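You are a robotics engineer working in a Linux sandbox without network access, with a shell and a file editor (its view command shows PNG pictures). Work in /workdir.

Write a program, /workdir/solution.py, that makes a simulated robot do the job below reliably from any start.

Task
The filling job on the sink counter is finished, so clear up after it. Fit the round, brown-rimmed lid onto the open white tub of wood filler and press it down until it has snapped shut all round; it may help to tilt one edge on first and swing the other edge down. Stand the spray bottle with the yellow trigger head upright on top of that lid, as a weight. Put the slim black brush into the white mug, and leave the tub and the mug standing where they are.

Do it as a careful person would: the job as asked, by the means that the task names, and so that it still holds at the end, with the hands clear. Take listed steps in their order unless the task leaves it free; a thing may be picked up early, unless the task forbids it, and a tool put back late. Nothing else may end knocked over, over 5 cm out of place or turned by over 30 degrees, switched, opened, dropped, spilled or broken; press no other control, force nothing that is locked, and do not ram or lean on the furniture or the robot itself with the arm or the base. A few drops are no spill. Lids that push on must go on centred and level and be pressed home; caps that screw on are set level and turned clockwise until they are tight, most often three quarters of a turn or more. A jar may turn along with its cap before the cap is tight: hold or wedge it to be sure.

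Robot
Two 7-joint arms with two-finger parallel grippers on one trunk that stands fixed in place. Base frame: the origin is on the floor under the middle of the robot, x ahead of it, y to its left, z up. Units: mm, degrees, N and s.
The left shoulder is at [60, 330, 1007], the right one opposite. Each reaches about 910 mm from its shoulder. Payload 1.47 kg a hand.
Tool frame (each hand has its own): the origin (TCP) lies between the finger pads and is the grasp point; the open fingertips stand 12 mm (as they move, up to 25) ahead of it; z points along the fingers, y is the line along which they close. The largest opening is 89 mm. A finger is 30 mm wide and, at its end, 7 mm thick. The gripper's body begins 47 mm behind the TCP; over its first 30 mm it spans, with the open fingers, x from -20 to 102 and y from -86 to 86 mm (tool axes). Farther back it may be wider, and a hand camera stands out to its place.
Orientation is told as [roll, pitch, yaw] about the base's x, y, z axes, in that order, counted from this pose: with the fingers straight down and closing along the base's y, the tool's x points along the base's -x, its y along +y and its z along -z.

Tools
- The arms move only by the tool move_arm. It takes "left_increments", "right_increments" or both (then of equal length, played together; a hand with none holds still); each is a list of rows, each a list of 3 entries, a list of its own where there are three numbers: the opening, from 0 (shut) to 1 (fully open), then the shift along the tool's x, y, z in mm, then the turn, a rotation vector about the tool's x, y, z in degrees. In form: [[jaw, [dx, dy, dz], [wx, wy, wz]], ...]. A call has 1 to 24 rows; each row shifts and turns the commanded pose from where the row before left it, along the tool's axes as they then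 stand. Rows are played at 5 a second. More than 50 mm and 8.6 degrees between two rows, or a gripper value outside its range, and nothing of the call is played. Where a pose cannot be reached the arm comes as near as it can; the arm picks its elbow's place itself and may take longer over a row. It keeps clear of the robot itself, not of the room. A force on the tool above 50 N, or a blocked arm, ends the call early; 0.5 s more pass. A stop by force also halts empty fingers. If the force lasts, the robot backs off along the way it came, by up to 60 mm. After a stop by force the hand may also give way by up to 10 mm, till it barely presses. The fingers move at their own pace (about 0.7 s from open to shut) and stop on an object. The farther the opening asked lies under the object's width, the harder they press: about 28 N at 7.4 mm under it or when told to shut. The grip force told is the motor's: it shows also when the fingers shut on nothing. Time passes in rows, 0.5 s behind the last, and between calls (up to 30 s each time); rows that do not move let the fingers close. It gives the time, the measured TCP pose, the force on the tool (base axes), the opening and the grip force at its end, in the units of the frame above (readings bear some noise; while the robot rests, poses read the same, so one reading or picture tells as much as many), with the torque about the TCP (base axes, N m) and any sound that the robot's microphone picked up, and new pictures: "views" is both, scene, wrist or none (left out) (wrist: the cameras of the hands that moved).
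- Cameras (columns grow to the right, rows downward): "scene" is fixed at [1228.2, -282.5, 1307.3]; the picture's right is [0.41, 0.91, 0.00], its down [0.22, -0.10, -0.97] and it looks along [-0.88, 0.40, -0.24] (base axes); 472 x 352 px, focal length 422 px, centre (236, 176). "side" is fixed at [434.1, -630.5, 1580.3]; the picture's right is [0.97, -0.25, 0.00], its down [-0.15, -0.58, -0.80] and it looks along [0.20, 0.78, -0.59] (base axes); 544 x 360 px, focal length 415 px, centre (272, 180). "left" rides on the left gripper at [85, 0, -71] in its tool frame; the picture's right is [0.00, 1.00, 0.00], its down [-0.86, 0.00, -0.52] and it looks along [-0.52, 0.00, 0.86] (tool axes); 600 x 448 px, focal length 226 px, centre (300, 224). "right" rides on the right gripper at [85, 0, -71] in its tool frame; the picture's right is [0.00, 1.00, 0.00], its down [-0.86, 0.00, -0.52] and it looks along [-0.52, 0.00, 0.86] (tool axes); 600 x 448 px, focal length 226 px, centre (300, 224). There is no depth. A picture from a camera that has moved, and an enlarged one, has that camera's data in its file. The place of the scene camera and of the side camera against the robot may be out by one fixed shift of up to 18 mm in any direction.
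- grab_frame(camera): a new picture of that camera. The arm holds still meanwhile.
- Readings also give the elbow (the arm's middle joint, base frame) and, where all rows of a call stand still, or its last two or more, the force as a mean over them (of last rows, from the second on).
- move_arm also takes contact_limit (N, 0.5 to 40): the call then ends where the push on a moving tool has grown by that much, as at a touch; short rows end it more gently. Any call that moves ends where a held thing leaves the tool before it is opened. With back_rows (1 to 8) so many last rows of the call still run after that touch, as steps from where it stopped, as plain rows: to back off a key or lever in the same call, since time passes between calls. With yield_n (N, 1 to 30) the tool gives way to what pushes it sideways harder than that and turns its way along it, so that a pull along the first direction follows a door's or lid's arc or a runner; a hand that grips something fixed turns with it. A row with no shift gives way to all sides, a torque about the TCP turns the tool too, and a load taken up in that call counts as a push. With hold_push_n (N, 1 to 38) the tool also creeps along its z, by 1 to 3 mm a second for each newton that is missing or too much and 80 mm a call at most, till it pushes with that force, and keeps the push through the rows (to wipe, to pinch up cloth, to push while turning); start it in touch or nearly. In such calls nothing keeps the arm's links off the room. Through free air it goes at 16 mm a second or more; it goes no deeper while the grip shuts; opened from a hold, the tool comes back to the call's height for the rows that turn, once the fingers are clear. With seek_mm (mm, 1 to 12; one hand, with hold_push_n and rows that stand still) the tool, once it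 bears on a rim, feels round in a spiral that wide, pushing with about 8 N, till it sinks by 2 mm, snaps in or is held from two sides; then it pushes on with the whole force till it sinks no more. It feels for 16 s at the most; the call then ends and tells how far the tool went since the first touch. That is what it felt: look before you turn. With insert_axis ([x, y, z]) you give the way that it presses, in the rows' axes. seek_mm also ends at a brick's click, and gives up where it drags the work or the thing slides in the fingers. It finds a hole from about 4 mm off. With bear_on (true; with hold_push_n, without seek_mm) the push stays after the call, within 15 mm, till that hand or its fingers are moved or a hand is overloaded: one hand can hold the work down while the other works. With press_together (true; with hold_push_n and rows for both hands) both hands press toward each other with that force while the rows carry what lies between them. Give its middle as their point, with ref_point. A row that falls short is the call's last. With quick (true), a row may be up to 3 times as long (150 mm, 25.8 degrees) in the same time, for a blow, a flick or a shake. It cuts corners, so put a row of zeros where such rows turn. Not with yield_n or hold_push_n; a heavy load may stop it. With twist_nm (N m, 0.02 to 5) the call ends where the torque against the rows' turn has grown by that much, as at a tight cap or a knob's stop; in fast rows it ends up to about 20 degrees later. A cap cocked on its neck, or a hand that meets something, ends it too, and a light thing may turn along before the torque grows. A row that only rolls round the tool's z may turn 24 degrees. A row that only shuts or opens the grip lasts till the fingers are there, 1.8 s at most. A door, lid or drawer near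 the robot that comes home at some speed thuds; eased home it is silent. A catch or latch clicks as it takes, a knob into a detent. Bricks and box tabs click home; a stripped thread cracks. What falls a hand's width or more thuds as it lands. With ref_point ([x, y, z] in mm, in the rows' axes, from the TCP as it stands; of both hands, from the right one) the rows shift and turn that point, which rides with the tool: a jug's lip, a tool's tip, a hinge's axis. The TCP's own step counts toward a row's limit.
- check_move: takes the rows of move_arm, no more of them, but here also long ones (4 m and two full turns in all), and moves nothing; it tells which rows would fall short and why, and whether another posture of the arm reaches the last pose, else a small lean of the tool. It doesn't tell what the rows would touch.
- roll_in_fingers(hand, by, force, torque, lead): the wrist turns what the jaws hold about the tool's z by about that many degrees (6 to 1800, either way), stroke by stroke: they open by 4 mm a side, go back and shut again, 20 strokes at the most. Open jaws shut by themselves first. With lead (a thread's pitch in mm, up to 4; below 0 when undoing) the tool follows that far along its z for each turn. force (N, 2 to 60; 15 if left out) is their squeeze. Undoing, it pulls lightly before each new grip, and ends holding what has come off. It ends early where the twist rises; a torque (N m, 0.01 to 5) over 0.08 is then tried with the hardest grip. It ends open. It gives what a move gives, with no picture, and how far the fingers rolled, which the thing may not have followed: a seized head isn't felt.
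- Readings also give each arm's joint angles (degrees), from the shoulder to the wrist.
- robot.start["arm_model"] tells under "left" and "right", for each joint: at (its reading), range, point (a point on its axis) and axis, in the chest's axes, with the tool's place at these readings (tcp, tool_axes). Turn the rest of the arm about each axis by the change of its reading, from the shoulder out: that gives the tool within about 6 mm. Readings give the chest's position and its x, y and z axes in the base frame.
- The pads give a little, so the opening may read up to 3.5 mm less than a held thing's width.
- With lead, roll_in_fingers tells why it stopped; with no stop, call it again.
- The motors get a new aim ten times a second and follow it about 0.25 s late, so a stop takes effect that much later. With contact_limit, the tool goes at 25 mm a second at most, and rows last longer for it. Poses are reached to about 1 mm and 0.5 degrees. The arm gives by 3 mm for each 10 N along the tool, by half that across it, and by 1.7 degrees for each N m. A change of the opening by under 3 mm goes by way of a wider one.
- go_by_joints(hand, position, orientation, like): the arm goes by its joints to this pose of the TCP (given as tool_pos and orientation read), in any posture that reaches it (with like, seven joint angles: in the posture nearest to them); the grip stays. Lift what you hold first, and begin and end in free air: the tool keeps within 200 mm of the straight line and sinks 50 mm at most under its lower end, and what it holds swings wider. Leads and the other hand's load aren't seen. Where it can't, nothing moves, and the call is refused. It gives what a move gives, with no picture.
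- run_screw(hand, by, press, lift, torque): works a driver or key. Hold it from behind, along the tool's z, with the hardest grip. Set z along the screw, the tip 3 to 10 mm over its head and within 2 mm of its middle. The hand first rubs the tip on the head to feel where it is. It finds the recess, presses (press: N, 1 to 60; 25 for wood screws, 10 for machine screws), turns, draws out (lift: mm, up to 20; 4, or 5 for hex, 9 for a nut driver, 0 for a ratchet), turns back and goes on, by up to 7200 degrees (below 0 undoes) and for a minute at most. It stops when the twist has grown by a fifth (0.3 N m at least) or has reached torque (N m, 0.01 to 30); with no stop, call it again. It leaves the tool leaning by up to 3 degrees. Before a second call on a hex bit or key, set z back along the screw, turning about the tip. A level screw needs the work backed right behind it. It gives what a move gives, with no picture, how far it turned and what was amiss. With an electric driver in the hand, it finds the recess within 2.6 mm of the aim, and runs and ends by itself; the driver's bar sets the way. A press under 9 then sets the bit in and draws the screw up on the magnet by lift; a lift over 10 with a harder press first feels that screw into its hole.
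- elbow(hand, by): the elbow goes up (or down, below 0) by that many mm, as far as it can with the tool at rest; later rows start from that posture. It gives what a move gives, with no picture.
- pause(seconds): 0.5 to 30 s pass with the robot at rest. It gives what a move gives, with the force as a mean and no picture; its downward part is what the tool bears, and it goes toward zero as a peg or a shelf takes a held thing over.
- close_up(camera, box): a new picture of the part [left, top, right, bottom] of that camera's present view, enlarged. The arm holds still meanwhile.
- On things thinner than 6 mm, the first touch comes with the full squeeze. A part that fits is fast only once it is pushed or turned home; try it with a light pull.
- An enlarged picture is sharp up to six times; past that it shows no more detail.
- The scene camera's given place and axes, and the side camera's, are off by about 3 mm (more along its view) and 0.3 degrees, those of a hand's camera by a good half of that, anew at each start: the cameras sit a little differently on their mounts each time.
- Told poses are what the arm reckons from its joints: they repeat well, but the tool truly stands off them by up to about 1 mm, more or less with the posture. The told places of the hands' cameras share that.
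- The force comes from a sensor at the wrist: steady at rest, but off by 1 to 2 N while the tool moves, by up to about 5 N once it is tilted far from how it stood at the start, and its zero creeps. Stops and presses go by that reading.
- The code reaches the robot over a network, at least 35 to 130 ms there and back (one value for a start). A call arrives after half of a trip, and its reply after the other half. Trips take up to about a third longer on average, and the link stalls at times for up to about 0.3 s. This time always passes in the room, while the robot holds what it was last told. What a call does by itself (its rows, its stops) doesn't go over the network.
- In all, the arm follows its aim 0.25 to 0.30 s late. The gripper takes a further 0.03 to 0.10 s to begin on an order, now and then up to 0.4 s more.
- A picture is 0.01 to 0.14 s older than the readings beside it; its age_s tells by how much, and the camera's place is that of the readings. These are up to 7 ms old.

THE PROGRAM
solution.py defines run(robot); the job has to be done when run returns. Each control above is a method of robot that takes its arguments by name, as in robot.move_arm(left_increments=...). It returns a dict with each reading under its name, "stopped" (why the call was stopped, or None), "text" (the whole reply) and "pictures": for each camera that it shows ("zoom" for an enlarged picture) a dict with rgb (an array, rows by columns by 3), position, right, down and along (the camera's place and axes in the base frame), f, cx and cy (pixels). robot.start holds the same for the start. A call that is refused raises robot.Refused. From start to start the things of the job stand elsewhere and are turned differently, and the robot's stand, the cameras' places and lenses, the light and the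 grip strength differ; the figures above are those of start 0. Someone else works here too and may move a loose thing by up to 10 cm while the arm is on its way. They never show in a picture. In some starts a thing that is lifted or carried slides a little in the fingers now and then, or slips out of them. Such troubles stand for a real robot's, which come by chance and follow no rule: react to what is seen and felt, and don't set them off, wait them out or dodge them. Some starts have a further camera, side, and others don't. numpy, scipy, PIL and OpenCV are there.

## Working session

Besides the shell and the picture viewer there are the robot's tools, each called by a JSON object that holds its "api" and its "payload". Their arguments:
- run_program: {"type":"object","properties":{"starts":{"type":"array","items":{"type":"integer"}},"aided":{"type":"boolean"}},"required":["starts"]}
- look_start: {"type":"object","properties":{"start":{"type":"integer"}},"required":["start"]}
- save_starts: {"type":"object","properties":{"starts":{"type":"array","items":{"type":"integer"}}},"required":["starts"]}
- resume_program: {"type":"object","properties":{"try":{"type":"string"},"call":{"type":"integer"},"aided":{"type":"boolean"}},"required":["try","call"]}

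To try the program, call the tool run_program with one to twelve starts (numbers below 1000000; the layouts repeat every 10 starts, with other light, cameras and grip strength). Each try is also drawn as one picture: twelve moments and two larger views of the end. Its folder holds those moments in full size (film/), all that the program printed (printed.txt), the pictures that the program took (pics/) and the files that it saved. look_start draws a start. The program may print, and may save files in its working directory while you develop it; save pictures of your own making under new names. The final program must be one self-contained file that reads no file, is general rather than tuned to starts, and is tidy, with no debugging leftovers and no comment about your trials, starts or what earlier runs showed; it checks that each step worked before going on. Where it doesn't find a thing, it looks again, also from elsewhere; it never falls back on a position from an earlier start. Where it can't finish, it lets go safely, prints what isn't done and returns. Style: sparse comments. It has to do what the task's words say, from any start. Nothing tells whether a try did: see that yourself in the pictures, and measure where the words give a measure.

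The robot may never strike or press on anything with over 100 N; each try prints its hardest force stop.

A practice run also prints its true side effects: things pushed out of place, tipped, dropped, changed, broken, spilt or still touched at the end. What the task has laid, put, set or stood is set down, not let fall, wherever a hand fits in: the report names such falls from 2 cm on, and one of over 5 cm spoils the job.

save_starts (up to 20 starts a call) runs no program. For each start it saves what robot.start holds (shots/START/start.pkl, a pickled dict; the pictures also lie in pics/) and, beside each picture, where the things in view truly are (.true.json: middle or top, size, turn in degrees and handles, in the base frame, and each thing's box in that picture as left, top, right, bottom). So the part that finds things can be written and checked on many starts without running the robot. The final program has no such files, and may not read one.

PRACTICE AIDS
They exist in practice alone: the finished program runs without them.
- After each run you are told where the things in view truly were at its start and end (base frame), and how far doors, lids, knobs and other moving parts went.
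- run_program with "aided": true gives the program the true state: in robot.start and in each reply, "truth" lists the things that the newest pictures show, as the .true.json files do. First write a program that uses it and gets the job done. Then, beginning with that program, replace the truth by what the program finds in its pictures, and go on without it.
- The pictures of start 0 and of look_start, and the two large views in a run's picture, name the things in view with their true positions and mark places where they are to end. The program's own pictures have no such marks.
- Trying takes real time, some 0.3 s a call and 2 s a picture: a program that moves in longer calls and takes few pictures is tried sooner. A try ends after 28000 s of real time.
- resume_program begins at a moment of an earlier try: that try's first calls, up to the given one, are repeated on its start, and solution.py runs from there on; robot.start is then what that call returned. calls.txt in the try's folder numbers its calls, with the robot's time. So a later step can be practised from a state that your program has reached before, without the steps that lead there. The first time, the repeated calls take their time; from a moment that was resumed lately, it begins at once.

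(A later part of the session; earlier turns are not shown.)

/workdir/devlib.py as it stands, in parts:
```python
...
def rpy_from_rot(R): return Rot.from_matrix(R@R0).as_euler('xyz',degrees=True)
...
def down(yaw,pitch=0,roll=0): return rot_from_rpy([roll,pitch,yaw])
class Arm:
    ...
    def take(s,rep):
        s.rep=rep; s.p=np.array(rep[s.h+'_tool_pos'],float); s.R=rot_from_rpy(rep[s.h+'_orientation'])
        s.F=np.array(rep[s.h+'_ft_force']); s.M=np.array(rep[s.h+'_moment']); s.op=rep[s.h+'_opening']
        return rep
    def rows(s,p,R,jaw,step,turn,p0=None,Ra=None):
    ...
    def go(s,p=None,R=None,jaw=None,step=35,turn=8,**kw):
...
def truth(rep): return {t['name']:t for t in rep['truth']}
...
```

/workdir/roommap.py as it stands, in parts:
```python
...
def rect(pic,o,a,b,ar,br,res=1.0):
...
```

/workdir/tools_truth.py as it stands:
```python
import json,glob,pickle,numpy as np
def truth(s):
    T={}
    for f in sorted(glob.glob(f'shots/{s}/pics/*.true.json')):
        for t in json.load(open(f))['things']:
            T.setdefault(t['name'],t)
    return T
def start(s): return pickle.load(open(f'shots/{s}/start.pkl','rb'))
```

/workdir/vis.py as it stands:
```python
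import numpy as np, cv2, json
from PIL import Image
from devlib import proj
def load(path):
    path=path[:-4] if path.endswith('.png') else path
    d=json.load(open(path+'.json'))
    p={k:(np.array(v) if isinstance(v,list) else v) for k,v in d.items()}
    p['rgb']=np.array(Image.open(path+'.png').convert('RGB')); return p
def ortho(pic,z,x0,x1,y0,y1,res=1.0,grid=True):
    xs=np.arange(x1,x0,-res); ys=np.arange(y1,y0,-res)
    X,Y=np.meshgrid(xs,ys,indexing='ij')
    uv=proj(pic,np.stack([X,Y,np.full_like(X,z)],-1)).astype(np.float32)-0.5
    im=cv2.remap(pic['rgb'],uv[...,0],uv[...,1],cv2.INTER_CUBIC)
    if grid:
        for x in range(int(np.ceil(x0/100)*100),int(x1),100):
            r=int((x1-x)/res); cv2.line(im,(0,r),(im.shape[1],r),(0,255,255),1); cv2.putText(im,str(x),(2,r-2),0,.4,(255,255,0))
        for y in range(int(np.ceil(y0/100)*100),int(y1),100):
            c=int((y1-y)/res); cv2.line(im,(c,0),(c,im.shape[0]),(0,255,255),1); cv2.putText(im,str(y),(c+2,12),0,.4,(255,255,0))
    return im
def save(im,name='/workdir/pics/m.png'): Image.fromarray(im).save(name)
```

View /workdir/pics/m.png

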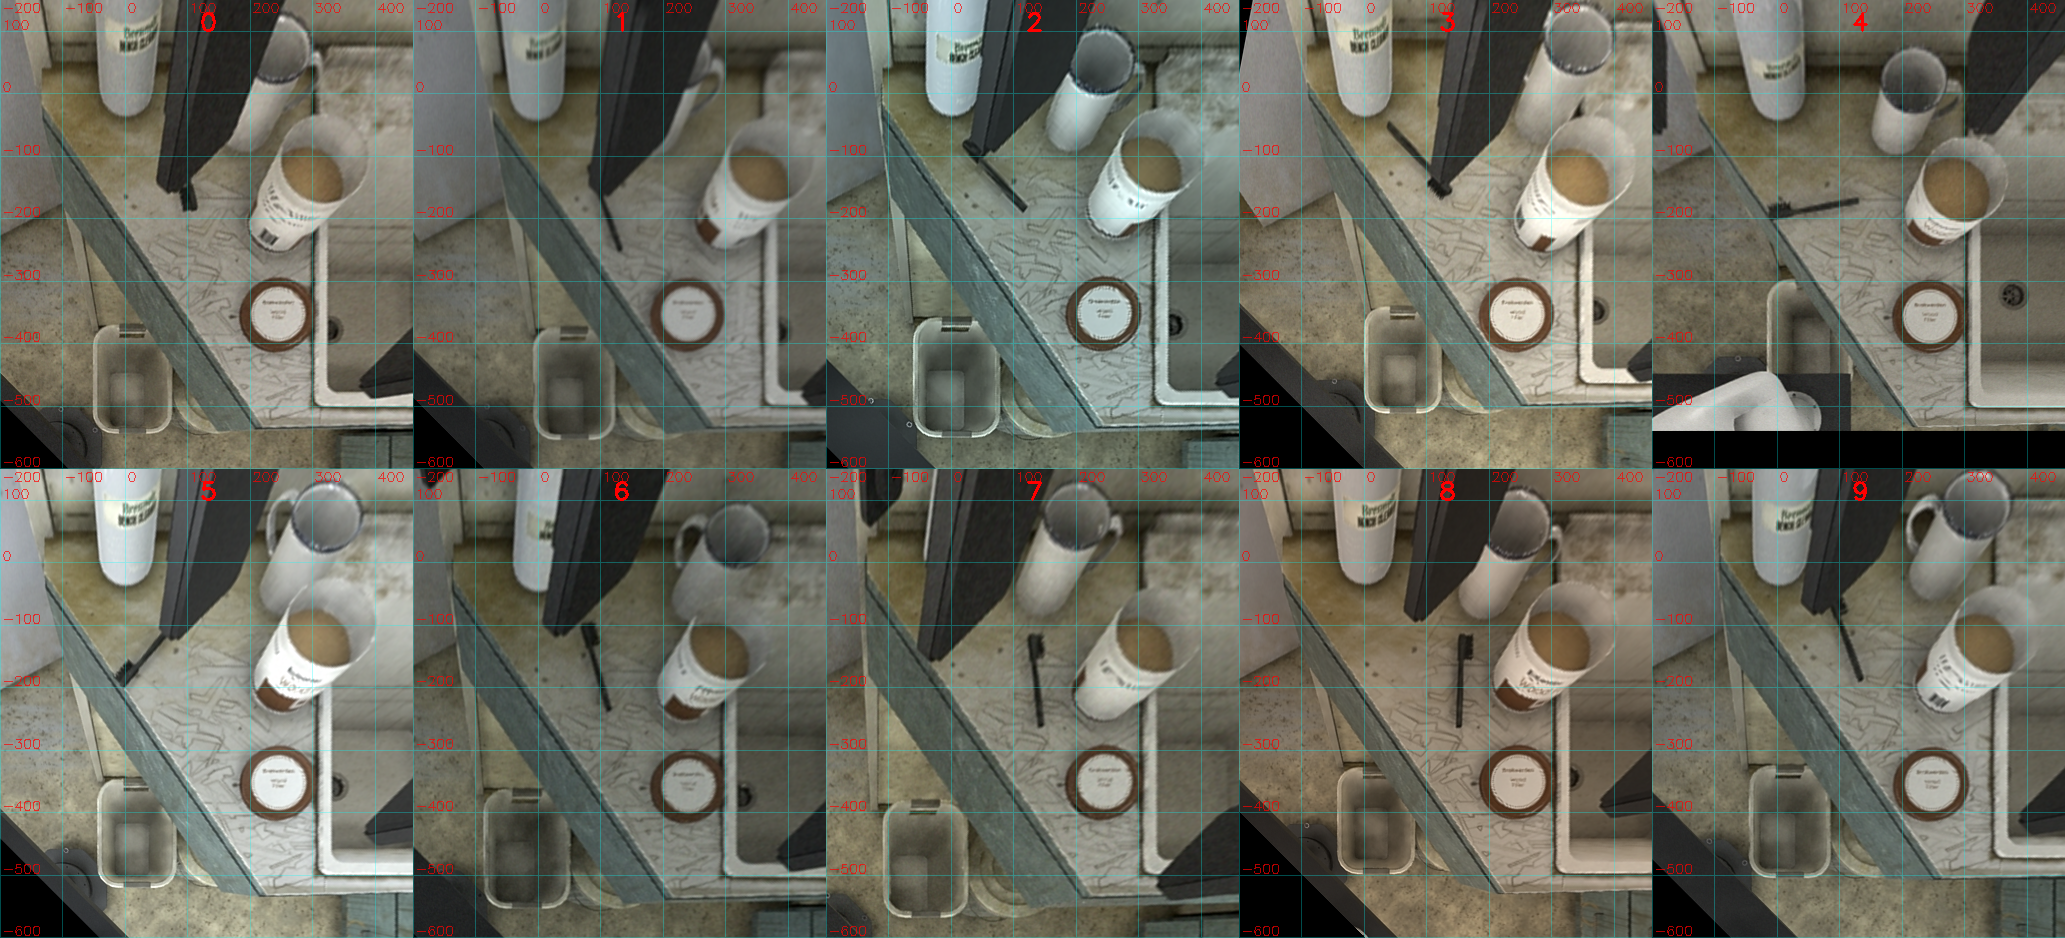

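```bash
cd /workdir; mkdir -p src; cat > src/a_geom.py <<'E'
"""Clear up the sink counter: lid onto the tub, spray bottle onto the lid, brush into the mug."""
import itertools
import math

import cv2
import numpy as np
from scipy import ndimage, optimize
from scipy.spatial.transform import Rotation

HANDS = ("right", "left")
UP = np.array([0.0, 0.0, 1.0])
TOOL_DOWN = np.diag([-1.0, 1.0, -1.0])

# Sizes in mm.
LID_R, LID_H, LABEL_R = 59.0, 9.5, 41.0
TUB_R, TUB_H = 55.0, 89.0
MUG_R, MUG_H = 42.0, 80.0
BOTTLE_R, BOTTLE_H = 42.0, 297.0
BRUSH_L, BRUSH_R = 147.0, 5.0
MAX_OPENING = 89.0


class Failed(Exception):
    """A step did not work out."""


# ---------------------------------------------------------------- geometry

def unit(v):
    v = np.asarray(v, float)
    return v / np.linalg.norm(v, axis=-1, keepdims=True)


def length(v):
    return float(np.linalg.norm(v))


def at(xy, z):
    return np.array([xy[0], xy[1], z], float)


def heading(degrees):
    return np.array([math.cos(math.radians(degrees)), math.sin(math.radians(degrees)), 0.0])


def azimuth(v):
    return math.degrees(math.atan2(v[1], v[0]))


def turn(axis, degrees):
    return Rotation.from_rotvec(unit(axis) * math.radians(degrees)).as_matrix()


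def tool_axes(z, x):
    z = unit(z)
    x = unit(x - z * np.dot(x, z))
    return np.stack([x, np.cross(z, x), z], 1)


def angle_between(ra, rb):
    return math.degrees(Rotation.from_matrix(ra.T @ rb).magnitude())


def between(a, b, step, degrees):
    """Poses on the straight way from pose a (left out) to pose b."""
    spin = Rotation.from_matrix(a[1].T @ b[1]).as_rotvec()
    n = max(1, math.ceil(length(b[0] - a[0]) / step), math.ceil(math.degrees(length(spin)) / degrees))
    return [(a[0] + (b[0] - a[0]) * i / n, a[1] @ Rotation.from_rotvec(spin * i / n).as_matrix())
            for i in range(1, n + 1)]


def tip_reach(opening):
    """How far the fingertips stand ahead of the TCP."""
    return float(np.interp(opening, [0, 22, 44, 67, 89], [24.8, 25.3, 23.9, 19.9, 12.7]))


def box_points(lo, hi, spacing):
    axes = [np.linspace(a, b, max(2, math.ceil((b - a) / spacing) + 1)) for a, b in zip(lo, hi)]
    grid = np.stack(np.meshgrid(*axes), -1).reshape(-1, 3)
    return grid[(np.isclose(grid, lo) | np.isclose(grid, hi)).any(1)]


def hand_points(opening):
    """Points on the hand's body and on its fingers, in the tool frame."""
    half, tip = opening / 2, tip_reach(opening)
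    body = [box_points((-26, -54, -75), (30, 54, -42), 22), box_points((-34, -55, -150), (37, 55, -95), 36),
            box_points((-56, -20, -117), (-36, 20, -74), 45), box_points((76, -19, -98), (112, 19, -60), 20),
            [[55, 0, -110]]]
    fingers = []
    for side in (-1, 1):
        flip = np.array([1, side, 1])
        body.append(box_points((-7, half + 12, tip - 76), (7, 54 + 0.38 * opening, tip - 62), 25) * flip)
        body.append(box_points((-14, half, tip - 60), (14, half + 18, tip - 38), 30) * flip)
        fingers.append(box_points((-15, half, tip - 32), (15, half + 14, tip - 13), 20) * flip)
        fingers.append(box_points((-15, half, tip - 0.1), (15, half + 7, tip), 15)[::2] * flip)
    return np.vstack(body), np.vstack(fingers)


def spin_matrices(axis, angles):
    k = np.cross(np.eye(3), axis)
    return np.eye(3) + np.sin(angles)[:, None, None] * k + (1 - np.cos(angles))[:, None, None] * (k @ k)


class Chain:
    """Kinematics of one arm, for many postures at once (radians)."""

    RADII = np.array([68, 62, 62, 66, 58, 56, 54, 66, 42, 42, 46])

    def __init__(self, start, hand):
        model = start["arm_model"][hand]
        origin, axes = np.array(start["chest position"]), np.array(start["chest axes"])
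        self.zero = np.radians(model["at"])
        self.low, self.high = np.radians(model["range"]).T
        self.points = origin + np.array(model["point"]) @ axes
        self.axes = unit(np.array(model["axis"]) @ axes)
        self.tcp = origin + np.array(model["tcp"]) @ axes
        self.tool = Rotation.from_matrix((np.array(model["tool_axes"]) @ axes).T).as_matrix()
        self.shoulder = self.points[0]

    def forward(self, q):
        rot, shift = np.broadcast_to(np.eye(3), (len(q), 3, 3)), np.zeros((len(q), 3))
        points, axes = [], []
        for i in range(7):
            points.append(rot @ self.points[i] + shift)
            axes.append(rot @ self.axes[i])
            rot = rot @ spin_matrices(self.axes[i], q[:, i] - self.zero[i])
            shift = points[-1] - rot @ self.points[i]
        return rot @ self.tcp + shift, rot @ self.tool, np.stack(points, 1), np.stack(axes, 1)

    def solve(self, q, pos, rot, steps):
        """Least joint motion from the postures q to the poses; gives postures and which got there."""
        for step in range(steps + 1):
            tcp, tool, points, axes = self.forward(q)
            error = np.hstack([(pos - tcp) / 300, Rotation.from_matrix(rot @ tool.transpose(0, 2, 1)).as_rotvec()])
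            size = np.linalg.norm(error, axis=1)
            if step == steps or size.max() < 0.001:
                return q, size < 0.006
            jac = np.concatenate([np.cross(axes, tcp[:, None] - points) / 300, axes], 2)
            error *= np.minimum(1, 0.5 / np.maximum(size, 1e-9))[:, None]
            gain = np.linalg.solve(jac.transpose(0, 2, 1) @ jac + 0.002 * np.eye(6), error[..., None])
            q = np.clip(q + (jac @ gain)[..., 0], self.low + 0.03, self.high - 0.03)

    def slack(self, q):
        return np.degrees(np.minimum(q - self.low, self.high - q).min(-1))

    def balls(self, q):
        """Centres of balls (RADII) that cover the links, and the tool's poses."""
        tcp, tool, points, axes = self.forward(q)
        shoulder, upper, elbow, wrist = points[:, 1], points[:, 2], points[:, 3], points[:, 5]
        bend = wrist + axes[:, 4] * np.sum((elbow - wrist) * axes[:, 4], 1, keepdims=True)
        centres = [shoulder, shoulder * 0.6 + upper * 0.4, shoulder * 0.25 + upper * 0.75, elbow]
        centres += [bend + (wrist - bend) * t for t in (0.2, 0.47, 0.74, 1.0)]
        centres += [tcp - tool[:, :, 2] * back for back in (175, 210, 250)]
        return np.stack(centres, 1), tcp, tool
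E
python3 -c "
from tools_truth import *
for s in (0,1,6,9):
    p=start(s)['pictures']['scene']
    for uv in {0:[(147,238),(138,30)],1:[(82,232),(52,40)],6:[(132,192)],9:[(158,238)]}[s][:1]:
        d=p['along']+p['right']*(uv[0]-p['cx'])/p['f']+p['down']*(uv[1]-p['cy'])/p['f']
        print(p['position']+d*(745-p['position'][2])/d[2])
"
python3 - <<'E'
import sys; sys.path.insert(0,'src')
from a_geom import *
from tools_truth import *
S=start(0); c=Chain(S,'right')
p,R,_,_=c.forward(np.radians([[70.5, -13.7, -52.4, 106.5, -10.9, 82.2, -159.6]])); print(p,R.round(3))
S=start(3); c=Chain(S,'right')
q=np.radians([S['right_joint angles']]); a=(np.array(S['right_tool_pos']),TOOL_DOWN)
for P,R in between(a,(np.array([490,-245,1081.]),TOOL_DOWN),30,8): q,ok=c.solve(q,P,R,5)
print(np.degrees(q).round(1),ok, S['right_joint angles'])
print([len(x) for x in hand_points(30)])
E
```

```text
[-141.23208525   -3.45406892  745.        ]
[-129.31018468   15.29760316  745.        ]
[-135.72146039   -3.23577446  745.        ]
[ -5.49153937 118.86857635 745.        ]
[[ 490.11956568 -245.12496586 1080.50613021]] [[[-1.    -0.001 -0.002]
  [-0.001  1.    -0.   ]
  [ 0.002 -0.    -1.   ]]]
[[  72.6  -14.5  -53.9  106.6  -11.8   82.3 -158.8]] [ True] [68.3, -32.0, -24.9, 95.2, -14.1, 113.6, -139.1]
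[181, 36]
```

```bash
cd /workdir; cat > solution.py <<'E'
import sys,os,pickle
sys.path.insert(0,'/workdir')
from devlib import *
def run(robot):
    T=truth(robot.start)
    a=Arm(robot,'right'); b=Arm(robot,'left')
    b.go([250,380,1300],down(0))
    sv=[]
    for p,yaw,pitch in (([560,-330,1230],0,0),([640,-150,1250],0,0),([640,20,1290],0,0),([560,-120,1300],0,-15),([620,-250,1230],-90,0),([560,-250,1230],-170,0)):
        rep=a.go(p,down(yaw,pitch),views='wrist'); sv.append(rep['pictures']['right'])
        sv.append(robot.close_up(camera='right',box=[130,20,470,274])['pictures']['zoom'])
    pickle.dump(sv,open('sv.pkl','wb'))
    O=np.array([695,175,0.]); u=np.array([.7071,-.7071,0]); v=np.array([.7071,.7071,0])
    n=unit(.819*u+.574*v); e=np.cross([0,0,1],n)
    E0=O+205*u-510*v
    a.go([450,-250,1100],down(-10),jaw=0)
    for s,dep in ((100,4),(100,20),(100,50),(300,4),(300,30)):
        P=E0+e*s; P[2]=945+24.8-dep
        a.go(P-n*45+[0,0,0])
        a.go(P-n*25); a.go(P-n*5,step=.8,contact_limit=2)
        rep=a.take(robot.pause(seconds=0.6)); print('   TOUCH',s,dep,a.p,a.F,'edge at',(a.p-E0)@n+15)
        a.go(P-n*45)
    # drag
    L=np.array(T['lid']['centre'])
    a.go(a.p+[0,0,80]); a.go(L+[0,0,50]); a.go(L+[0,0,34]); a.go(L+[0,0,20],step=.8,contact_limit=2)
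    z=a.p[2]
    a.go(a.p-[0,0,1.5]); 
    rep=a.go(a.p-n*40-[0,0,0],step=5,hold_push_n=5,views='wrist'); print(truth(rep)['lid'],L-n*40); print(rep['text'])
    rep=a.go(a.p-n*50-[0,0,0],step=5,hold_push_n=3,views='wrist'); print(truth(rep)['lid'],L-n*90)
    rep=a.go(a.p+[0,0,80],views='both'); print(truth(rep)['lid'])
E
```

```text
(no output)
```

{"api": "run_program", "payload": {"starts": [7], "aided": true}}

```text
start 7: the program ran to its end; ended at 77 s after 47 calls; force stops 0; side effects: none; picture: runs/006_start7/film.png
truly, at the start (base frame, mm): wood filler tub middle [714.0, -143.0, 990.0], turned 45.0 degrees; spray bottle of green cleaner middle [695.0, 175.0, 1064.0], turned -45.0 degrees; lid middle [613.0, -245.0, 950.0], turned -45.0 degrees; black detail brush middle [658.0, -60.0, 949.0], turned 51.0 degrees; enamel mug middle [774.0, 27.0, 985.0], turned -42.0 degrees; spray trigger middle [675.0, 195.0, 1196.0], turned to -0.0 degrees (shut 0.0, open 18.0); spray head middle [690.0, 180.0, 1100.0], turned -45.0 degrees
truly, at the end (base frame, mm): wood filler tub middle [714.0, -143.0, 990.0], turned 45.0 degrees; spray bottle of green cleaner middle [695.0, 175.0, 1064.0], turned -45.0 degrees; lid middle [558.0, -233.0, 950.0], turned -45.0 degrees; black detail brush middle [658.0, -60.0, 949.0], turned 51.0 degrees; enamel mug middle [774.0, 27.0, 985.0], turned -42.0 degrees
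truly, parts that move: spray trigger turns from 0 (shut) to 18 (open) degrees: -0 at the start, -0 to -0 on the way, -0 at the end; swing spout turns from -35 (shut) to 70 (open) degrees: 0 at the start, 0 to 0 on the way, 0 at the end; hot tap turns from 0 (shut) to 85 (open) degrees: 0 at the start, 0 to 0 on the way, 0 at the end
p 0.0 stopped in row 18 (right hand): the force on the tool changed by as mu
   TOUCH 300 30 [518.5 -33.  938.9] [-0.1  0.5 -0.2] edge at 2.027046300874982
go right [487.  -27.3 939.8] -> [487.2 -28.3 939.4] err 1.1 0.1 F [ 0.1 -0.1  0.1] M [ 0.    0.01 -0.01] op 0.0 
go right [ 487.2  -28.3 1019.4] -> [ 487.1  -27.6 1020.2] err 1.1 0.1 F [0.1 0.4 0. ] M [-0.06  0.01  0.  ] op 0.0 
go right [ 613. -245. 1000.] -> [ 613.1 -244.4 1000.4] err 0.7 0.1 F [-0.3  0.4  1. ] M [-0.07 -0.03  0.  ] op 0.0 
go right [ 613. -245.  984.] -> [ 613.3 -245.4  983.5] err 0.7 0.1 F [0.1 0.1 0.2] M [-0.03  0.01  0.  ] op 0.0 
go right [ 613. -245.  970.] -> [ 613.3 -245.2  979. ] err 9.0 0.0 F [0.  0.3 1. ] M [-0.06  0.03 -0.01] op 0.0 stopped in row 9 (right hand): the force on the tool changed by as muc
go right [ 613.3 -245.2  977.5] -> [ 613.5 -245.2  978.9] err 1.4 0.1 F [0.6 0.2 2.2] M [-0.05  0.03  0.  ] op 0.0 
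go right [ 574.1 -238.3  978.9] -> [ 572.9 -238.6  978.8] err 1.3 0.2 F [0.4 0.  3.6] M [-0.11  0.03  0.  ] op 0.0 
{'name': 'lid', 'centre': [587.0, -240.0, 950.0], 'size': [118.0, 118.0, 10.0], 'yaw': -45.0, 'tilt': 0, 'foot_top_z': [945.0, 954.0]} [ 573.60467822 -238.07117456  950.        ]
clock: 73.4
left_tool_pos: [250.7, 379.9, 1300.0]
left_orientation: [0.0, 0.0, 0.0]
left_ft_force: [0.0, -0.1, 0.1]
left_moment: [0.01, 0.01, 0.0]
left_opening: 88.7
left_grasp_force: 0.0
left_joint angles: [42.6, -38.2, -20.0, 84.9, -16.1, 130.4, -163.9]
left_elbow: [-31.8, 440.1, 1268.0]
right_tool_pos: [572.9, -238.6, 978.8]
right_orientation: [-0.1, 0.1, -10.1]
right_ft_force: [0.4, 0.0, 3.6]
right_moment: [-0.11, 0.03, 0.0]
right_opening: 0.0
right_grasp_force: 22.5
right_joint angles: [9.7, 9.4, 0.4, 103.4, -0.1, 67.2, -159.8]
right_elbow: [157.8, -313.0, 1286.9]
right joints allow a turn about the tool's z of: [340.0, -10.0]
chest position: [0.0, -0.0, 1007.1]
chest axes: [[1.0, 0.0, 0.0], [0.0, 1.0, 0.0], [0.0, 0.0, 1.0]]
go right [ 523.7 -229.9  978.8] -> [ 524.6 -229.2  978.8] err 1.2 0.2 F [ 1.2 -0.2  3.2] M [-0.05  0.05  0.01] op 0.0 
{'name': 'lid', 'centre': [559.0, -233.0, 950.0], 'size': [118.0, 118.0, 10.0], 'yaw': -45.0, 'tilt': 0, 'foot_top_z': [945.0, 955.0]} [ 524.360526   -229.41014276  950.        ]
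go right [ 524.6 -229.2 1058.8] -> [ 524.7 -230.1 1058.5] err 1.0 0.1 F [-0.1  0.7 -0.2] M [-0.12  0.01 -0.01] op 0.0 
{'name': 'lid', 'centre': [558.0, -233.0, 950.0], 'size': [118.0, 118.0, 10.0], 'yaw': -45.0, 'tilt': 0, 'foot_top_z': [945.0, 954.0]}
```

```bash
cd /workdir; grep -E "TOUCH" runs/006_start7/printed.txt; head -8 runs/006_start7/printed.txt; python3 -c "
from roommap import *
sv=pickle.load(open('runs/006_start7/sv.pkl','rb'))
ims=[rect(sv[i],O+Z*945+215*u-525*v,u,v,(-400,200),(-50,650)) for i in (0,4,6)]
save(np.hstack(ims))
save(np.vstack([np.hstack([s['rgb'] for s in sv[0:6:2]]),np.hstack([s['rgb'] for s in sv[6::2]])]),'pics/m2.png')
"
```

```text
   TOUCH 100 4 [ 487.7 -231.3  965.9] [-0.1  0.1  0. ] edge at 6.042300642460274
   TOUCH 100 20 [ 482.7 -229.3  949.8] [0.  0.  0.3] edge at 0.7714441482061734
   TOUCH 100 50 [ 482.4 -230.1  919.5] [0.2 0.4 0.2] edge at 0.6145557436354032
   TOUCH 300 4 [523.7 -33.8 966.2] [-0.1  0.4 -0.2] edge at 7.287014640868699
   TOUCH 300 30 [518.5 -33.  938.9] [-0.1  0.5 -0.2] edge at 2.027046300874982
go left [ 250  380 1300] -> [ 250.5  380.6 1299.7] err 0.8 0.2 F [ 0.  -0.5  0.2] M [0.07 0.   0.  ] op 88.7 
go right [ 560 -330 1230] -> [ 560.2 -329.4 1230.1] err 0.6 0.0 F [0.1 0.  0.2] M [-0.03  0.02  0.01] op 88.7 
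go right [ 640 -150 1250] -> [ 577.5 -288.3 1234.7] err 152.5 0.1 F [0.3 0.  0. ] M [-0.01  0.06  0.01] op 88.7 
go right [ 640   20 1290] -> [ 577.7 -285.5 1234. ] err 316.8 0.1 F [0.3 0.1 0. ] M [-0.02  0.03  0.01] op 88.7 
go right [ 560 -120 1300] -> [ 562.4 -157.2 1282.5] err 41.2 3.4 F [ 0.1  0.6 -0.2] M [-0.09  0.01  0.  ] op 88.7 
go right [ 620 -250 1230] -> [ 566.8 -165.9 1277.7] err 110.4 83.2 F [0.1 0.3 0.7] M [-0.05  0.05 -0.02] op 88.7 
go right [ 560 -250 1230] -> [ 559.3 -249.8 1229. ] err 1.2 0.3 F [0.2 0.3 0.3] M [-0.05  0.03  0.  ] op 88.7 
go right [ 450 -250 1100] -> [ 449.7 -249.7 1099.9] err 0.4 0.4 F [ 0.1  0.2 -0.3] M [-0.04  0.03  0.  ] op 0.0 
```

View /workdir/pics/m.png

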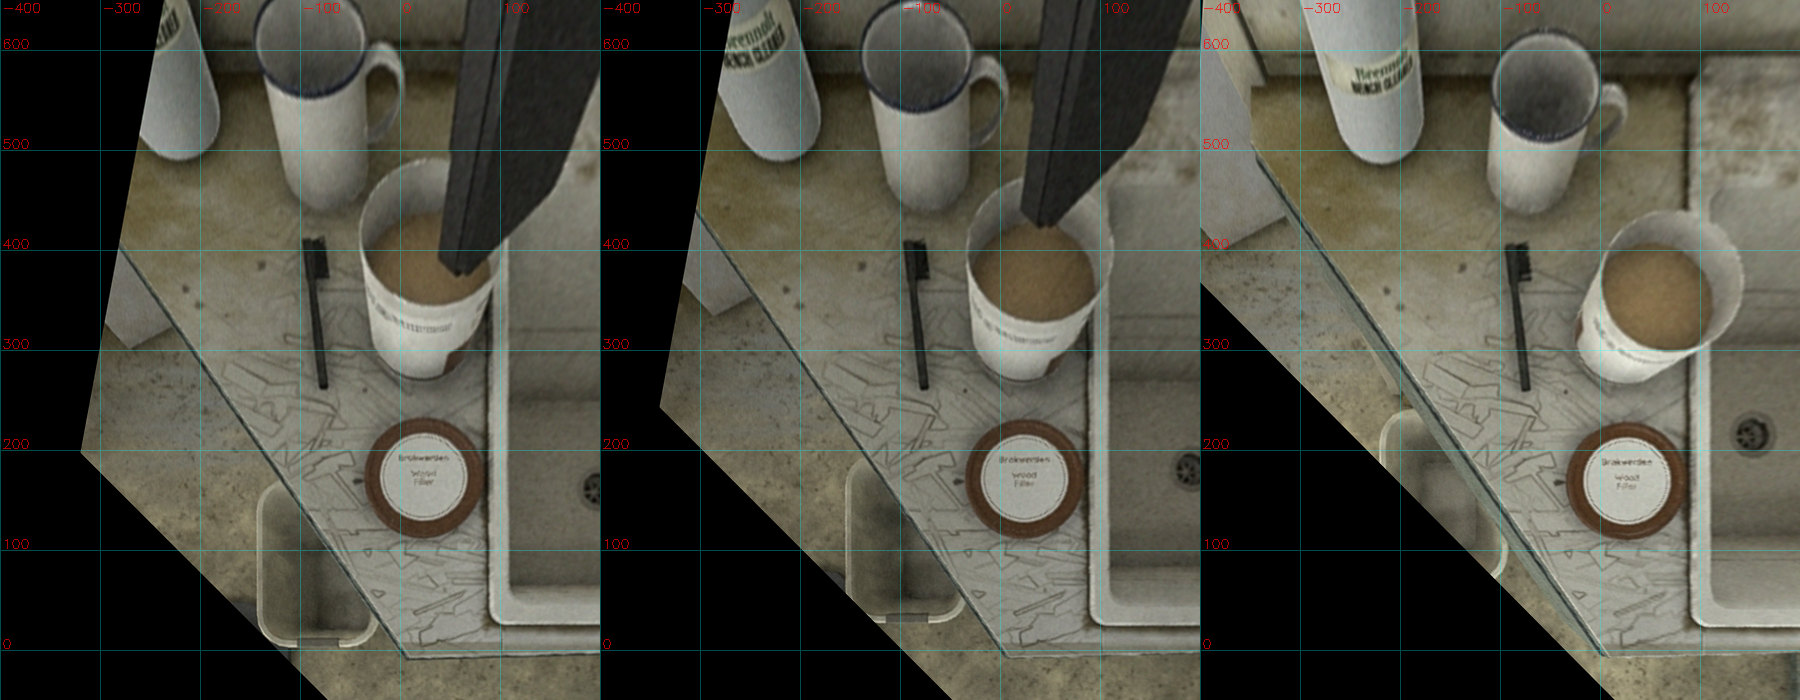

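View /workdir/pics/m2.png

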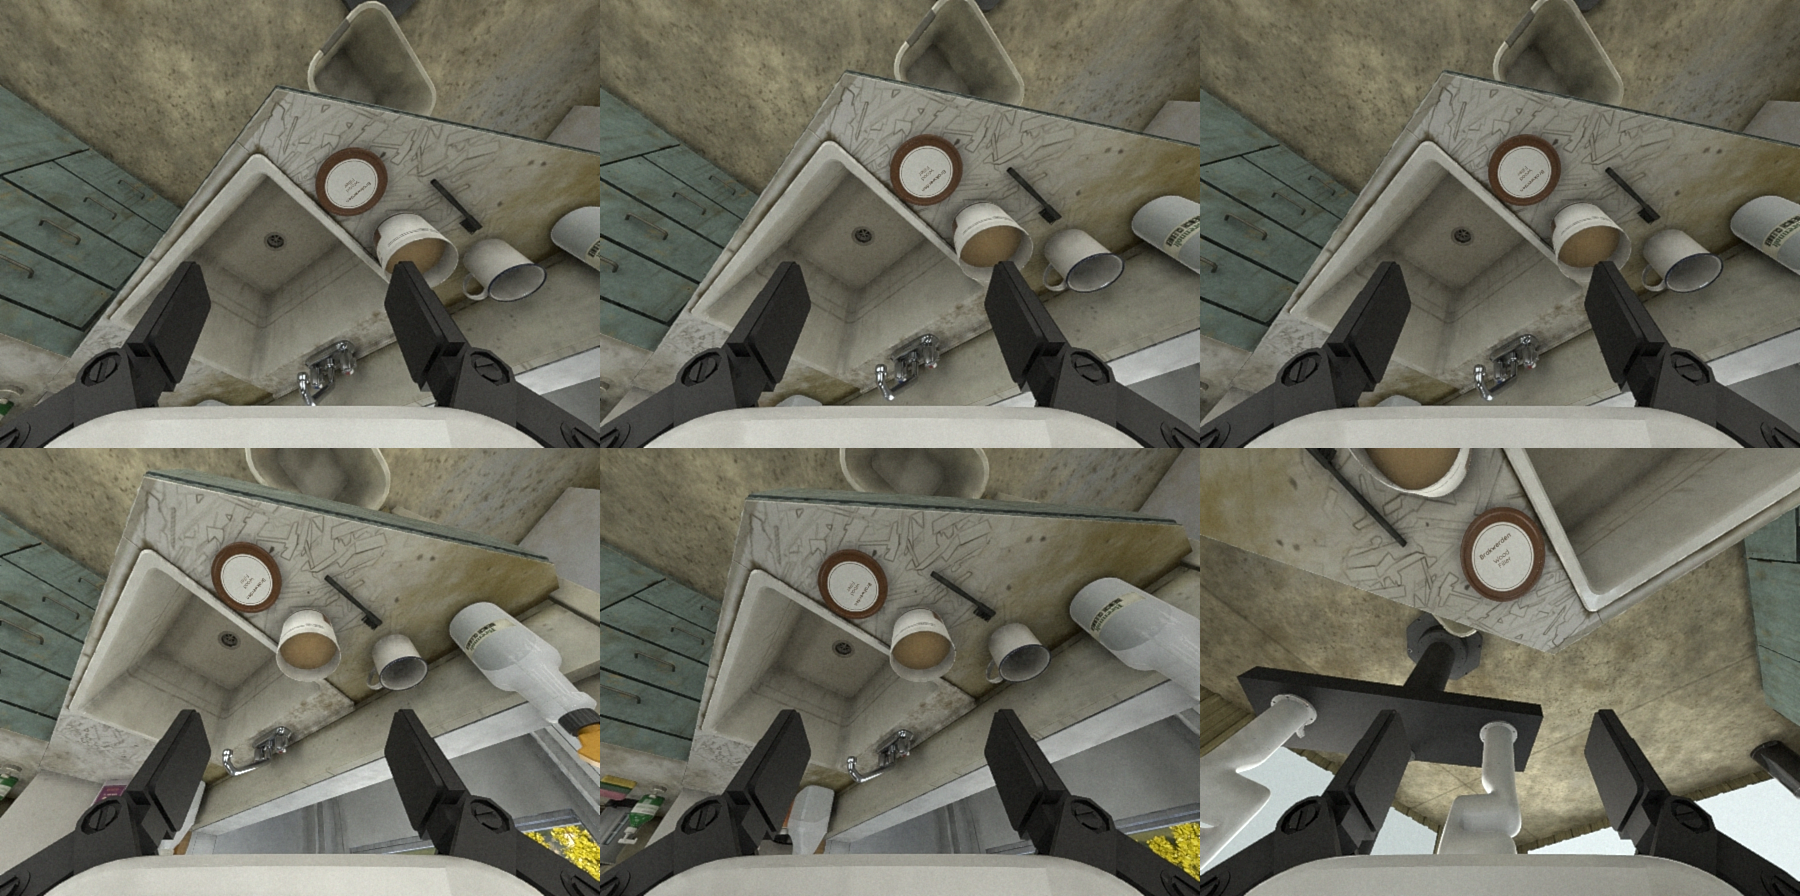

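```bash
cd /workdir; cat > solution.py <<'E'
import sys,os,pickle
sys.path.insert(0,'/workdir')
import devlib
from devlib import *
import builtins
devlib.print=lambda *a,**k:None
def run(robot):
    T=truth(robot.start)
    a=Arm(robot,'right')
    L=np.array(T['lid']['centre']); 
    u=np.array([.7071,-.7071,0]); v=np.array([.7071,.7071,0]); 
    n=unit(.819*u+.574*v); e=np.cross([0,0,1],n)
    a.go(L+[0,0,120],down(-12),jaw=0)
    if abs(L[0]-613)<3:
        P=L+u*75; a.go(P+[0,0,55]); a.go(P+[0,0,20],step=1,contact_limit=2); print('sink rim',a.p[2]-24.8-945); a.go(P+[0,0,60])
    sg=1
    for F,step,jaw,pitch in ((2,5,0,0),(5,2,0,0),(5,15,0,0),(12,5,0,0),(25,5,0,0),(8,5,.5,0),(8,5,0,-25),(8,5,0,-25)):
        R=down(-12,pitch); tip=R[:,2]*24.8
        a.go(L+[0,0,22]-tip,R,jaw=jaw); a.go(L+[0,0,-5]-tip,step=1.5,contact_limit=1.5)
        a.go(a.p-[0,0,F*.3]); F0=a.F; p0=a.p.copy()
        rep=a.go(a.p-u*25*sg-[0,0,F*.3],step=step); F1=a.F; p1=a.p.copy()
        rep=a.go(a.p+[0,0,20],views='wrist')
        L2=np.array(truth(rep)['lid']['centre'])
        print(F,step,jaw,pitch,'hand',(p1-p0).round(1),'lid',L2-L,F0,F1)
        L=L2; sg=-sg
E
```

```text
(no output)
```

{"api": "run_program", "payload": {"starts": [7,12], "aided": true}}

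```text
start 7: the program ran to its end; ended at 76 s after 45 calls; force stops 0; side effects: none; picture: runs/007_start7/film.png
truly, at the start (base frame, mm): wood filler tub middle [714.0, -143.0, 990.0], turned 45.0 degrees; spray bottle of green cleaner middle [695.0, 175.0, 1064.0], turned -45.0 degrees; lid middle [613.0, -245.0, 950.0], turned -45.0 degrees; black detail brush middle [658.0, -60.0, 949.0], turned 51.0 degrees; enamel mug middle [774.0, 27.0, 985.0], turned -42.0 degrees; spray trigger middle [675.0, 195.0, 1196.0], turned to -0.0 degrees (shut 0.0, open 18.0); spray head middle [690.0, 180.0, 1100.0], turned -45.0 degrees
truly, at the end (base frame, mm): wood filler tub middle [714.0, -143.0, 990.0], turned 45.0 degrees; spray bottle of green cleaner middle [695.0, 175.0, 1064.0], turned -45.0 degrees; lid middle [622.0, -245.0, 950.0], turned -45.0 degrees; black detail brush middle [658.0, -60.0, 949.0], turned 51.0 degrees; enamel mug middle [774.0, 27.0, 985.0], turned -42.0 degrees; spray trigger middle [675.0, 195.0, 1196.0], turned to -0.0 degrees (shut 0.0, open 18.0); spray head middle [690.0, 180.0, 1100.0], turned -45.0 degrees; swing spout middle [1024.0, -288.0, 1069.0], turned to 0.0 degrees (shut -35.0, open 70.0); hot tap middle [1061.0, -213.0, 999.0], turned to 0.0 degrees (shut 0.0, open 85.0)
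truly, parts that move: spray trigger turns from 0 (shut) to 18 (open) degrees: -0 at the start, -0 to -0 on the way, -0 at the end; swing spout turns from -35 (shut) to 70 (open) degrees: 0 at the start, 0 to 0 on the way, 0 at the end; hot tap turns from 0 (shut) to 85 (open) degrees: 0 at the start, 0 to 0 on the way, 0 at the end
sink rim 7.600000000000023
2 5 0 0 hand [-18.2  18.8  -0.1] lid [-13.  14.   0.] [0.5 0.1 1.8] [ 0.2 -0.6  2.7]
5 2 0 0 hand [ 17.6 -16.9   0. ] lid [ 17. -16.   0.] [ 0.4 -0.1  2.4] [-0.9  1.2  7.5]
5 15 0 0 hand [-17.1  17.    0.1] lid [-15.  15.   0.] [ 0.4 -0.1  2.1] [ 0.6 -1.   5.8]
12 5 0 0 hand [ 17.7 -16.5  -0.2] lid [ 17. -15.   0.] [-0.8  0.1  4.7] [-1.9  1.8 10.8]
25 5 0 0 hand [-13.3  13.6  -0.1] lid [-15.  15.   0.] [-2.   0.4  9.4] [ 3.4 -3.2 18.8]
8 5 0.5 0 hand [ 17.8 -16.6   0. ] lid [ 17. -13.   0.] [-0.7 -0.1  3. ] [-1.7  1.1  8.3]
8 5 0 -25 hand [-16.5  16.4  -0.1] lid [-16.  17.   0.] [-0.6  1.2  1.8] [ 1.2 -0.6  5.8]
8 5 0 -25 hand [ 17.3 -16.8   0. ] lid [ 17. -17.   0.] [-0.2  1.1  2. ] [-1.2  2.3  6.3]

start 12: the program ran to its end; ended at 65 s after 41 calls; force stops 0; side effects: none; picture: runs/007_start12/film.png
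truly, at the start (base frame, mm): wood filler tub middle [664.0, -128.0, 990.0], turned 20.0 degrees; spray bottle of green cleaner middle [611.0, 188.0, 1064.0], turned -45.0 degrees; lid middle [529.0, -232.0, 950.0], turned -45.0 degrees; black detail brush middle [567.0, 45.0, 949.0], turned 87.0 degrees; enamel mug middle [716.0, 5.0, 985.0], turned -45.0 degrees; spray trigger middle [590.0, 209.0, 1196.0], turned to -0.0 degrees (shut 0.0, open 18.0); spray head middle [606.0, 194.0, 1100.0], turned -45.0 degrees
truly, at the end (base frame, mm): wood filler tub middle [664.0, -128.0, 990.0], turned 20.0 degrees; spray bottle of green cleaner middle [611.0, 188.0, 1064.0], turned -45.0 degrees; lid middle [546.0, -239.0, 950.0], turned -44.0 degrees; black detail brush middle [567.0, 45.0, 949.0], turned 87.0 degrees; enamel mug middle [716.0, 5.0, 985.0], turned -45.0 degrees; spray trigger middle [590.0, 209.0, 1196.0], turned to -0.0 degrees (shut 0.0, open 18.0); spray head middle [606.0, 194.0, 1100.0], turned -45.0 degrees; swing spout middle [954.0, -288.0, 1069.0], turned to 0.0 degrees (shut -35.0, open 70.0)
truly, parts that move: spray trigger turns from 0 (shut) to 18 (open) degrees: -0 at the start, -0 to -0 on the way, -0 at the end; swing spout turns from -35 (shut) to 70 (open) degrees: 0 at the start, 0 to 0 on the way, 0 at the end; hot tap turns from 0 (shut) to 85 (open) degrees: 0 at the start, 0 to 0 on the way, 0 at the end
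2 5 0 0 hand [-17.9  17.7  -0.3] lid [-7.  9.  0.] [-0.3 -0.2  0.6] [-0.2 -0.9  3.2]
5 2 0 0 hand [ 17.7 -18.7  -0.1] lid [ 16. -16.   0.] [0.3 0.1 2.5] [-1.4  1.4  6.9]
5 15 0 0 hand [-17.3  16.4   0.1] lid [-13.  13.   0.] [ 0.1 -0.1  2.3] [ 0.6 -1.5  6.3]
12 5 0 0 hand [ 18.  -17.    0.1] lid [ 19. -16.   0.] [-0.4  0.2  6.7] [-1.   2.1 11.3]
25 5 0 0 hand [-13.   15.1  -0.1] lid [-16.  16.   0.] [-2.6 -0.3 11.5] [ 3.1 -4.5 21.4]
8 5 0.5 0 hand [ 17.7 -16.7  -0.2] lid [ 17. -13.   0.] [0.  0.2 3.3] [-2.4  0.9  8.8]
8 5 0 -25 hand [-16.9  17.1  -0.4] lid [-16.  16.   0.] [-1.4  0.6  2.8] [-0.4 -1.2  6.8]
8 5 0 -25 hand [ 17.3 -15.9  -0.2] lid [ 17. -16.   0.] [-1.5  0.3  3.1] [-2.2  1.9  6.5]
```

```bash
cd /workdir; cat > solution.py <<'E'
import sys,os,pickle
sys.path.insert(0,'/workdir'); sys.path.insert(0,'/workdir/src')
import devlib
from devlib import *
from a_geom import *
np.set_printoptions(precision=1,suppress=True)
def run(robot):
    T=truth(robot.start)
    a=Arm(robot,'right'); c=Chain(robot.start,'right')
    rng=np.random.default_rng(0)
    cmd=(a.p,a.R)
    for i in range(6):
        tgt=(np.array([400,-250,1150])+rng.uniform(-60,60,3),down(rng.uniform(-30,10),rng.uniform(-20,0)))
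        rep=a.take(robot.move_arm(right_increments=a.rows(tgt[0],tgt[1],0,30,8,cmd[0],cmd[1]))); cmd=tgt
        p1=a.p; a.take(robot.pause(seconds=1))
        print(p1-cmd[0],a.p-cmd[0],round(angle_between(a.R,cmd[1]),2))
    tgt=(np.array([520,-120,975.]),down(0))
    a.take(robot.move_arm(right_increments=a.rows(tgt[0],tgt[1],0,30,8,cmd[0],cmd[1])))
    for i in range(8):
        rep=a.take(robot.move_arm(right_increments=[[0,[0,0,1.5],[0,0,0]]]*2)); f=a.F; p=a.p
        a.take(robot.pause(seconds=1)); print(975-3*(i+1),p,f,a.p,a.F)
    print(rep['text'][:300])
    a.take(robot.move_arm(right_increments=[[0,[0,0,-20],[0,0,0]]]*8)); print(975-24+160,a.p)
    q=np.radians(a.rep['right_joint angles'])
    for dq in ([20,0,-20,0,0,0,30],[0,-10,0,10,40,-20,60],[-30,0,10,0,30,-30,90],[0,0,0,0,-130,0,0]):
        q2=q+np.radians(dq); p,R,_,_=c.forward(q2[None]); t=a.rep['clock']
        try:
            rep=a.take(robot.go_by_joints(hand='right',position=p[0].tolist(),orientation=rpy_from_rot(R[0]).tolist(),like=np.degrees(q2).tolist()))
            print(np.degrees(q2),rep['right_joint angles'],a.p-p[0],rep['clock']-t,rep['stopped'],rep['text'][:100].split('\n')[0]); q=np.radians(rep['right_joint angles'])
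        except robot.Refused as e: print('refused',e,p)
    rep=robot.move_arm(right_increments=[[0,[0,0,0],[0,0,0]]]*2); print({k:v for k,v in rep.items() if k not in('text','truth')})
    print(robot.check_move(right_increments=[[0,[0,0,-900],[0,0,0]]]))
    a.take(rep)
    rep=robot.move_arm(right_increments=a.rows(a.p+[0,0,800],a.R,0,40,8)); print(rep['stopped'],rep['text'])
E
```

```text
(no output)
```

{"api": "run_program", "payload": {"starts": [7], "aided": true}}

```text
start 7: the program ran to its end; ended at 56 s after 37 calls; force stops 0; side effects: none; picture: runs/008_start7/film.png
truly, at the start (base frame, mm): wood filler tub middle [714.0, -143.0, 990.0], turned 45.0 degrees; spray bottle of green cleaner middle [695.0, 175.0, 1064.0], turned -45.0 degrees; lid middle [613.0, -245.0, 950.0], turned -45.0 degrees; black detail brush middle [658.0, -60.0, 949.0], turned 51.0 degrees; enamel mug middle [774.0, 27.0, 985.0], turned -42.0 degrees; spray trigger middle [675.0, 195.0, 1196.0], turned to -0.0 degrees (shut 0.0, open 18.0); spray head middle [690.0, 180.0, 1100.0], turned -45.0 degrees
truly, at the end (base frame, mm): wood filler tub middle [714.0, -143.0, 990.0], turned 45.0 degrees; spray bottle of green cleaner middle [695.0, 175.0, 1064.0], turned -45.0 degrees; lid middle [613.0, -245.0, 950.0], turned -45.0 degrees; black detail brush middle [658.0, -60.0, 949.0], turned 51.0 degrees; enamel mug middle [774.0, 27.0, 985.0], turned -42.0 degrees; spray trigger middle [675.0, 195.0, 1196.0], turned to -0.0 degrees (shut 0.0, open 18.0); spray head middle [690.0, 180.0, 1100.0], turned -45.0 degrees
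truly, parts that move: spray trigger turns from 0 (shut) to 18 (open) degrees: -0 at the start, -0 to -0 on the way, -0 at the end; swing spout turns from -35 (shut) to 70 (open) degrees: 0 at the start, 0 to 0 on the way, 0 at the end
and 0.0 degrees; no clear posture reaches the last pose from here)", 'right hand would fall short': "row 1 (row 1: the arm would meet the robot's body; short by 415.0 mm and 0.0 degrees; no clear posture reaches the last pose from here)", 'truth': [{'name': 'wood filler tub', 'centre': [714.0, -143.0, 990.0], 'size': [110.0, 110.0, 89.0], 'yaw': 45.0, 'tilt': 0, 'foot_top_z': [945.0, 1034.0]}, {'name': 'spray bottle of green cleaner', 'centre': [695.0, 175.0, 1064.0], 'size': [84.0, 82.0, 238.0], 'yaw': -45.0, 'tilt': 0, 'foot_top_z': [945.0, 1183.0]}, {'name': 'lid', 'centre': [613.0, -245.0, 950.0], 'size': [118.0, 118.0, 10.0], 'yaw': -45.0, 'tilt': 0, 'foot_top_z': [945.0, 954.0]}, {'name': 'black detail brush', 'centre': [658.0, -60.0, 949.0], 'size': [147.0, 23.0, 10.0], 'yaw': 51.0, 'tilt': 1, 'foot_top_z': [944.0, 955.0]}, {'name': 'enamel mug', 'centre': [774.0, 27.0, 985.0], 'size': [118.0, 86.0, 80.0], 'yaw': -42.0, 'tilt': 0, 'foot_top_z': [945.0, 1025.0], 'handles': [[816.0, -11.0, 996.0]]}, {'name': 'spray trigger', 'centre': [675.0, 195.0, 1196.0], 'handles': [[672.0, 197.0, 1184.0]], 'moves': 'turns', 'axis': [-0.71, -0.71, 0.0], 'pivot': [677.0, 192.0, 1222.0], 'now': -0.0, 'shut_open': [0.0, 18.0]}, {'name': 'spray head', 'centre': [690.0, 180.0, 1100.0], 'size': [65.0, 33.0, 284.0], 'yaw': -45.0, 'tilt': 0, 'foot_top_z': [958.0, 1242.0]}, {'name': 'swing spout', 'centre': [1024.0, -288.0, 1069.0], 'handles': [[1007.0, -297.0, 1089.0]], 'moves': 'turns', 'axis': [0.0, 0.0, 1.0], 'pivot': [1099.0, -250.0, 1000.0], 'now':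 0.0, 'shut_open': [-35.0, 70.0]}], 'pictures': {}}
None clock: 55.8
left_tool_pos: [384.5, 73.1, 1216.0]
left_orientation: [0.0, 0.0, 0.0]
left_ft_force: [0.1, 0.2, 0.1]
left_moment: [-0.04, 0.03, 0.0]
left_opening: 88.7
left_grasp_force: 0.0
left_joint angles: [34.4, -5.4, 3.6, 81.2, 0.3, 104.2, -142.0]
left_elbow: [78.0, 312.9, 1304.2]
right_tool_pos: [684.0, -379.7, 1498.5]
right_orientation: [58.1, 45.3, -143.2]
right_ft_force: [-0.2, 1.5, -1.9]
right_moment: [-0.25, -0.24, -0.2]
right_opening: 0.0
right_grasp_force: 19.4
right_joint angles: [13.2, 27.5, -22.2, 22.4, -17.8, 69.4, -15.2]
right_elbow: [237.9, -309.0, 1244.3]
right hand out of reach, approached as far as the arm can: row 5 (row 5: the arm is stretched; short by 5.0 mm and 0.0 degrees)
right joints allow a turn about the tool's z of: [190.0, -160.0]
chest position: [-0.1, -0.1, 1006.8]
chest axes: [[1.0, 0.0, 0.0], [0.0, 1.0, 0.0001], [0.0, -0.0001, 1.0]]
```

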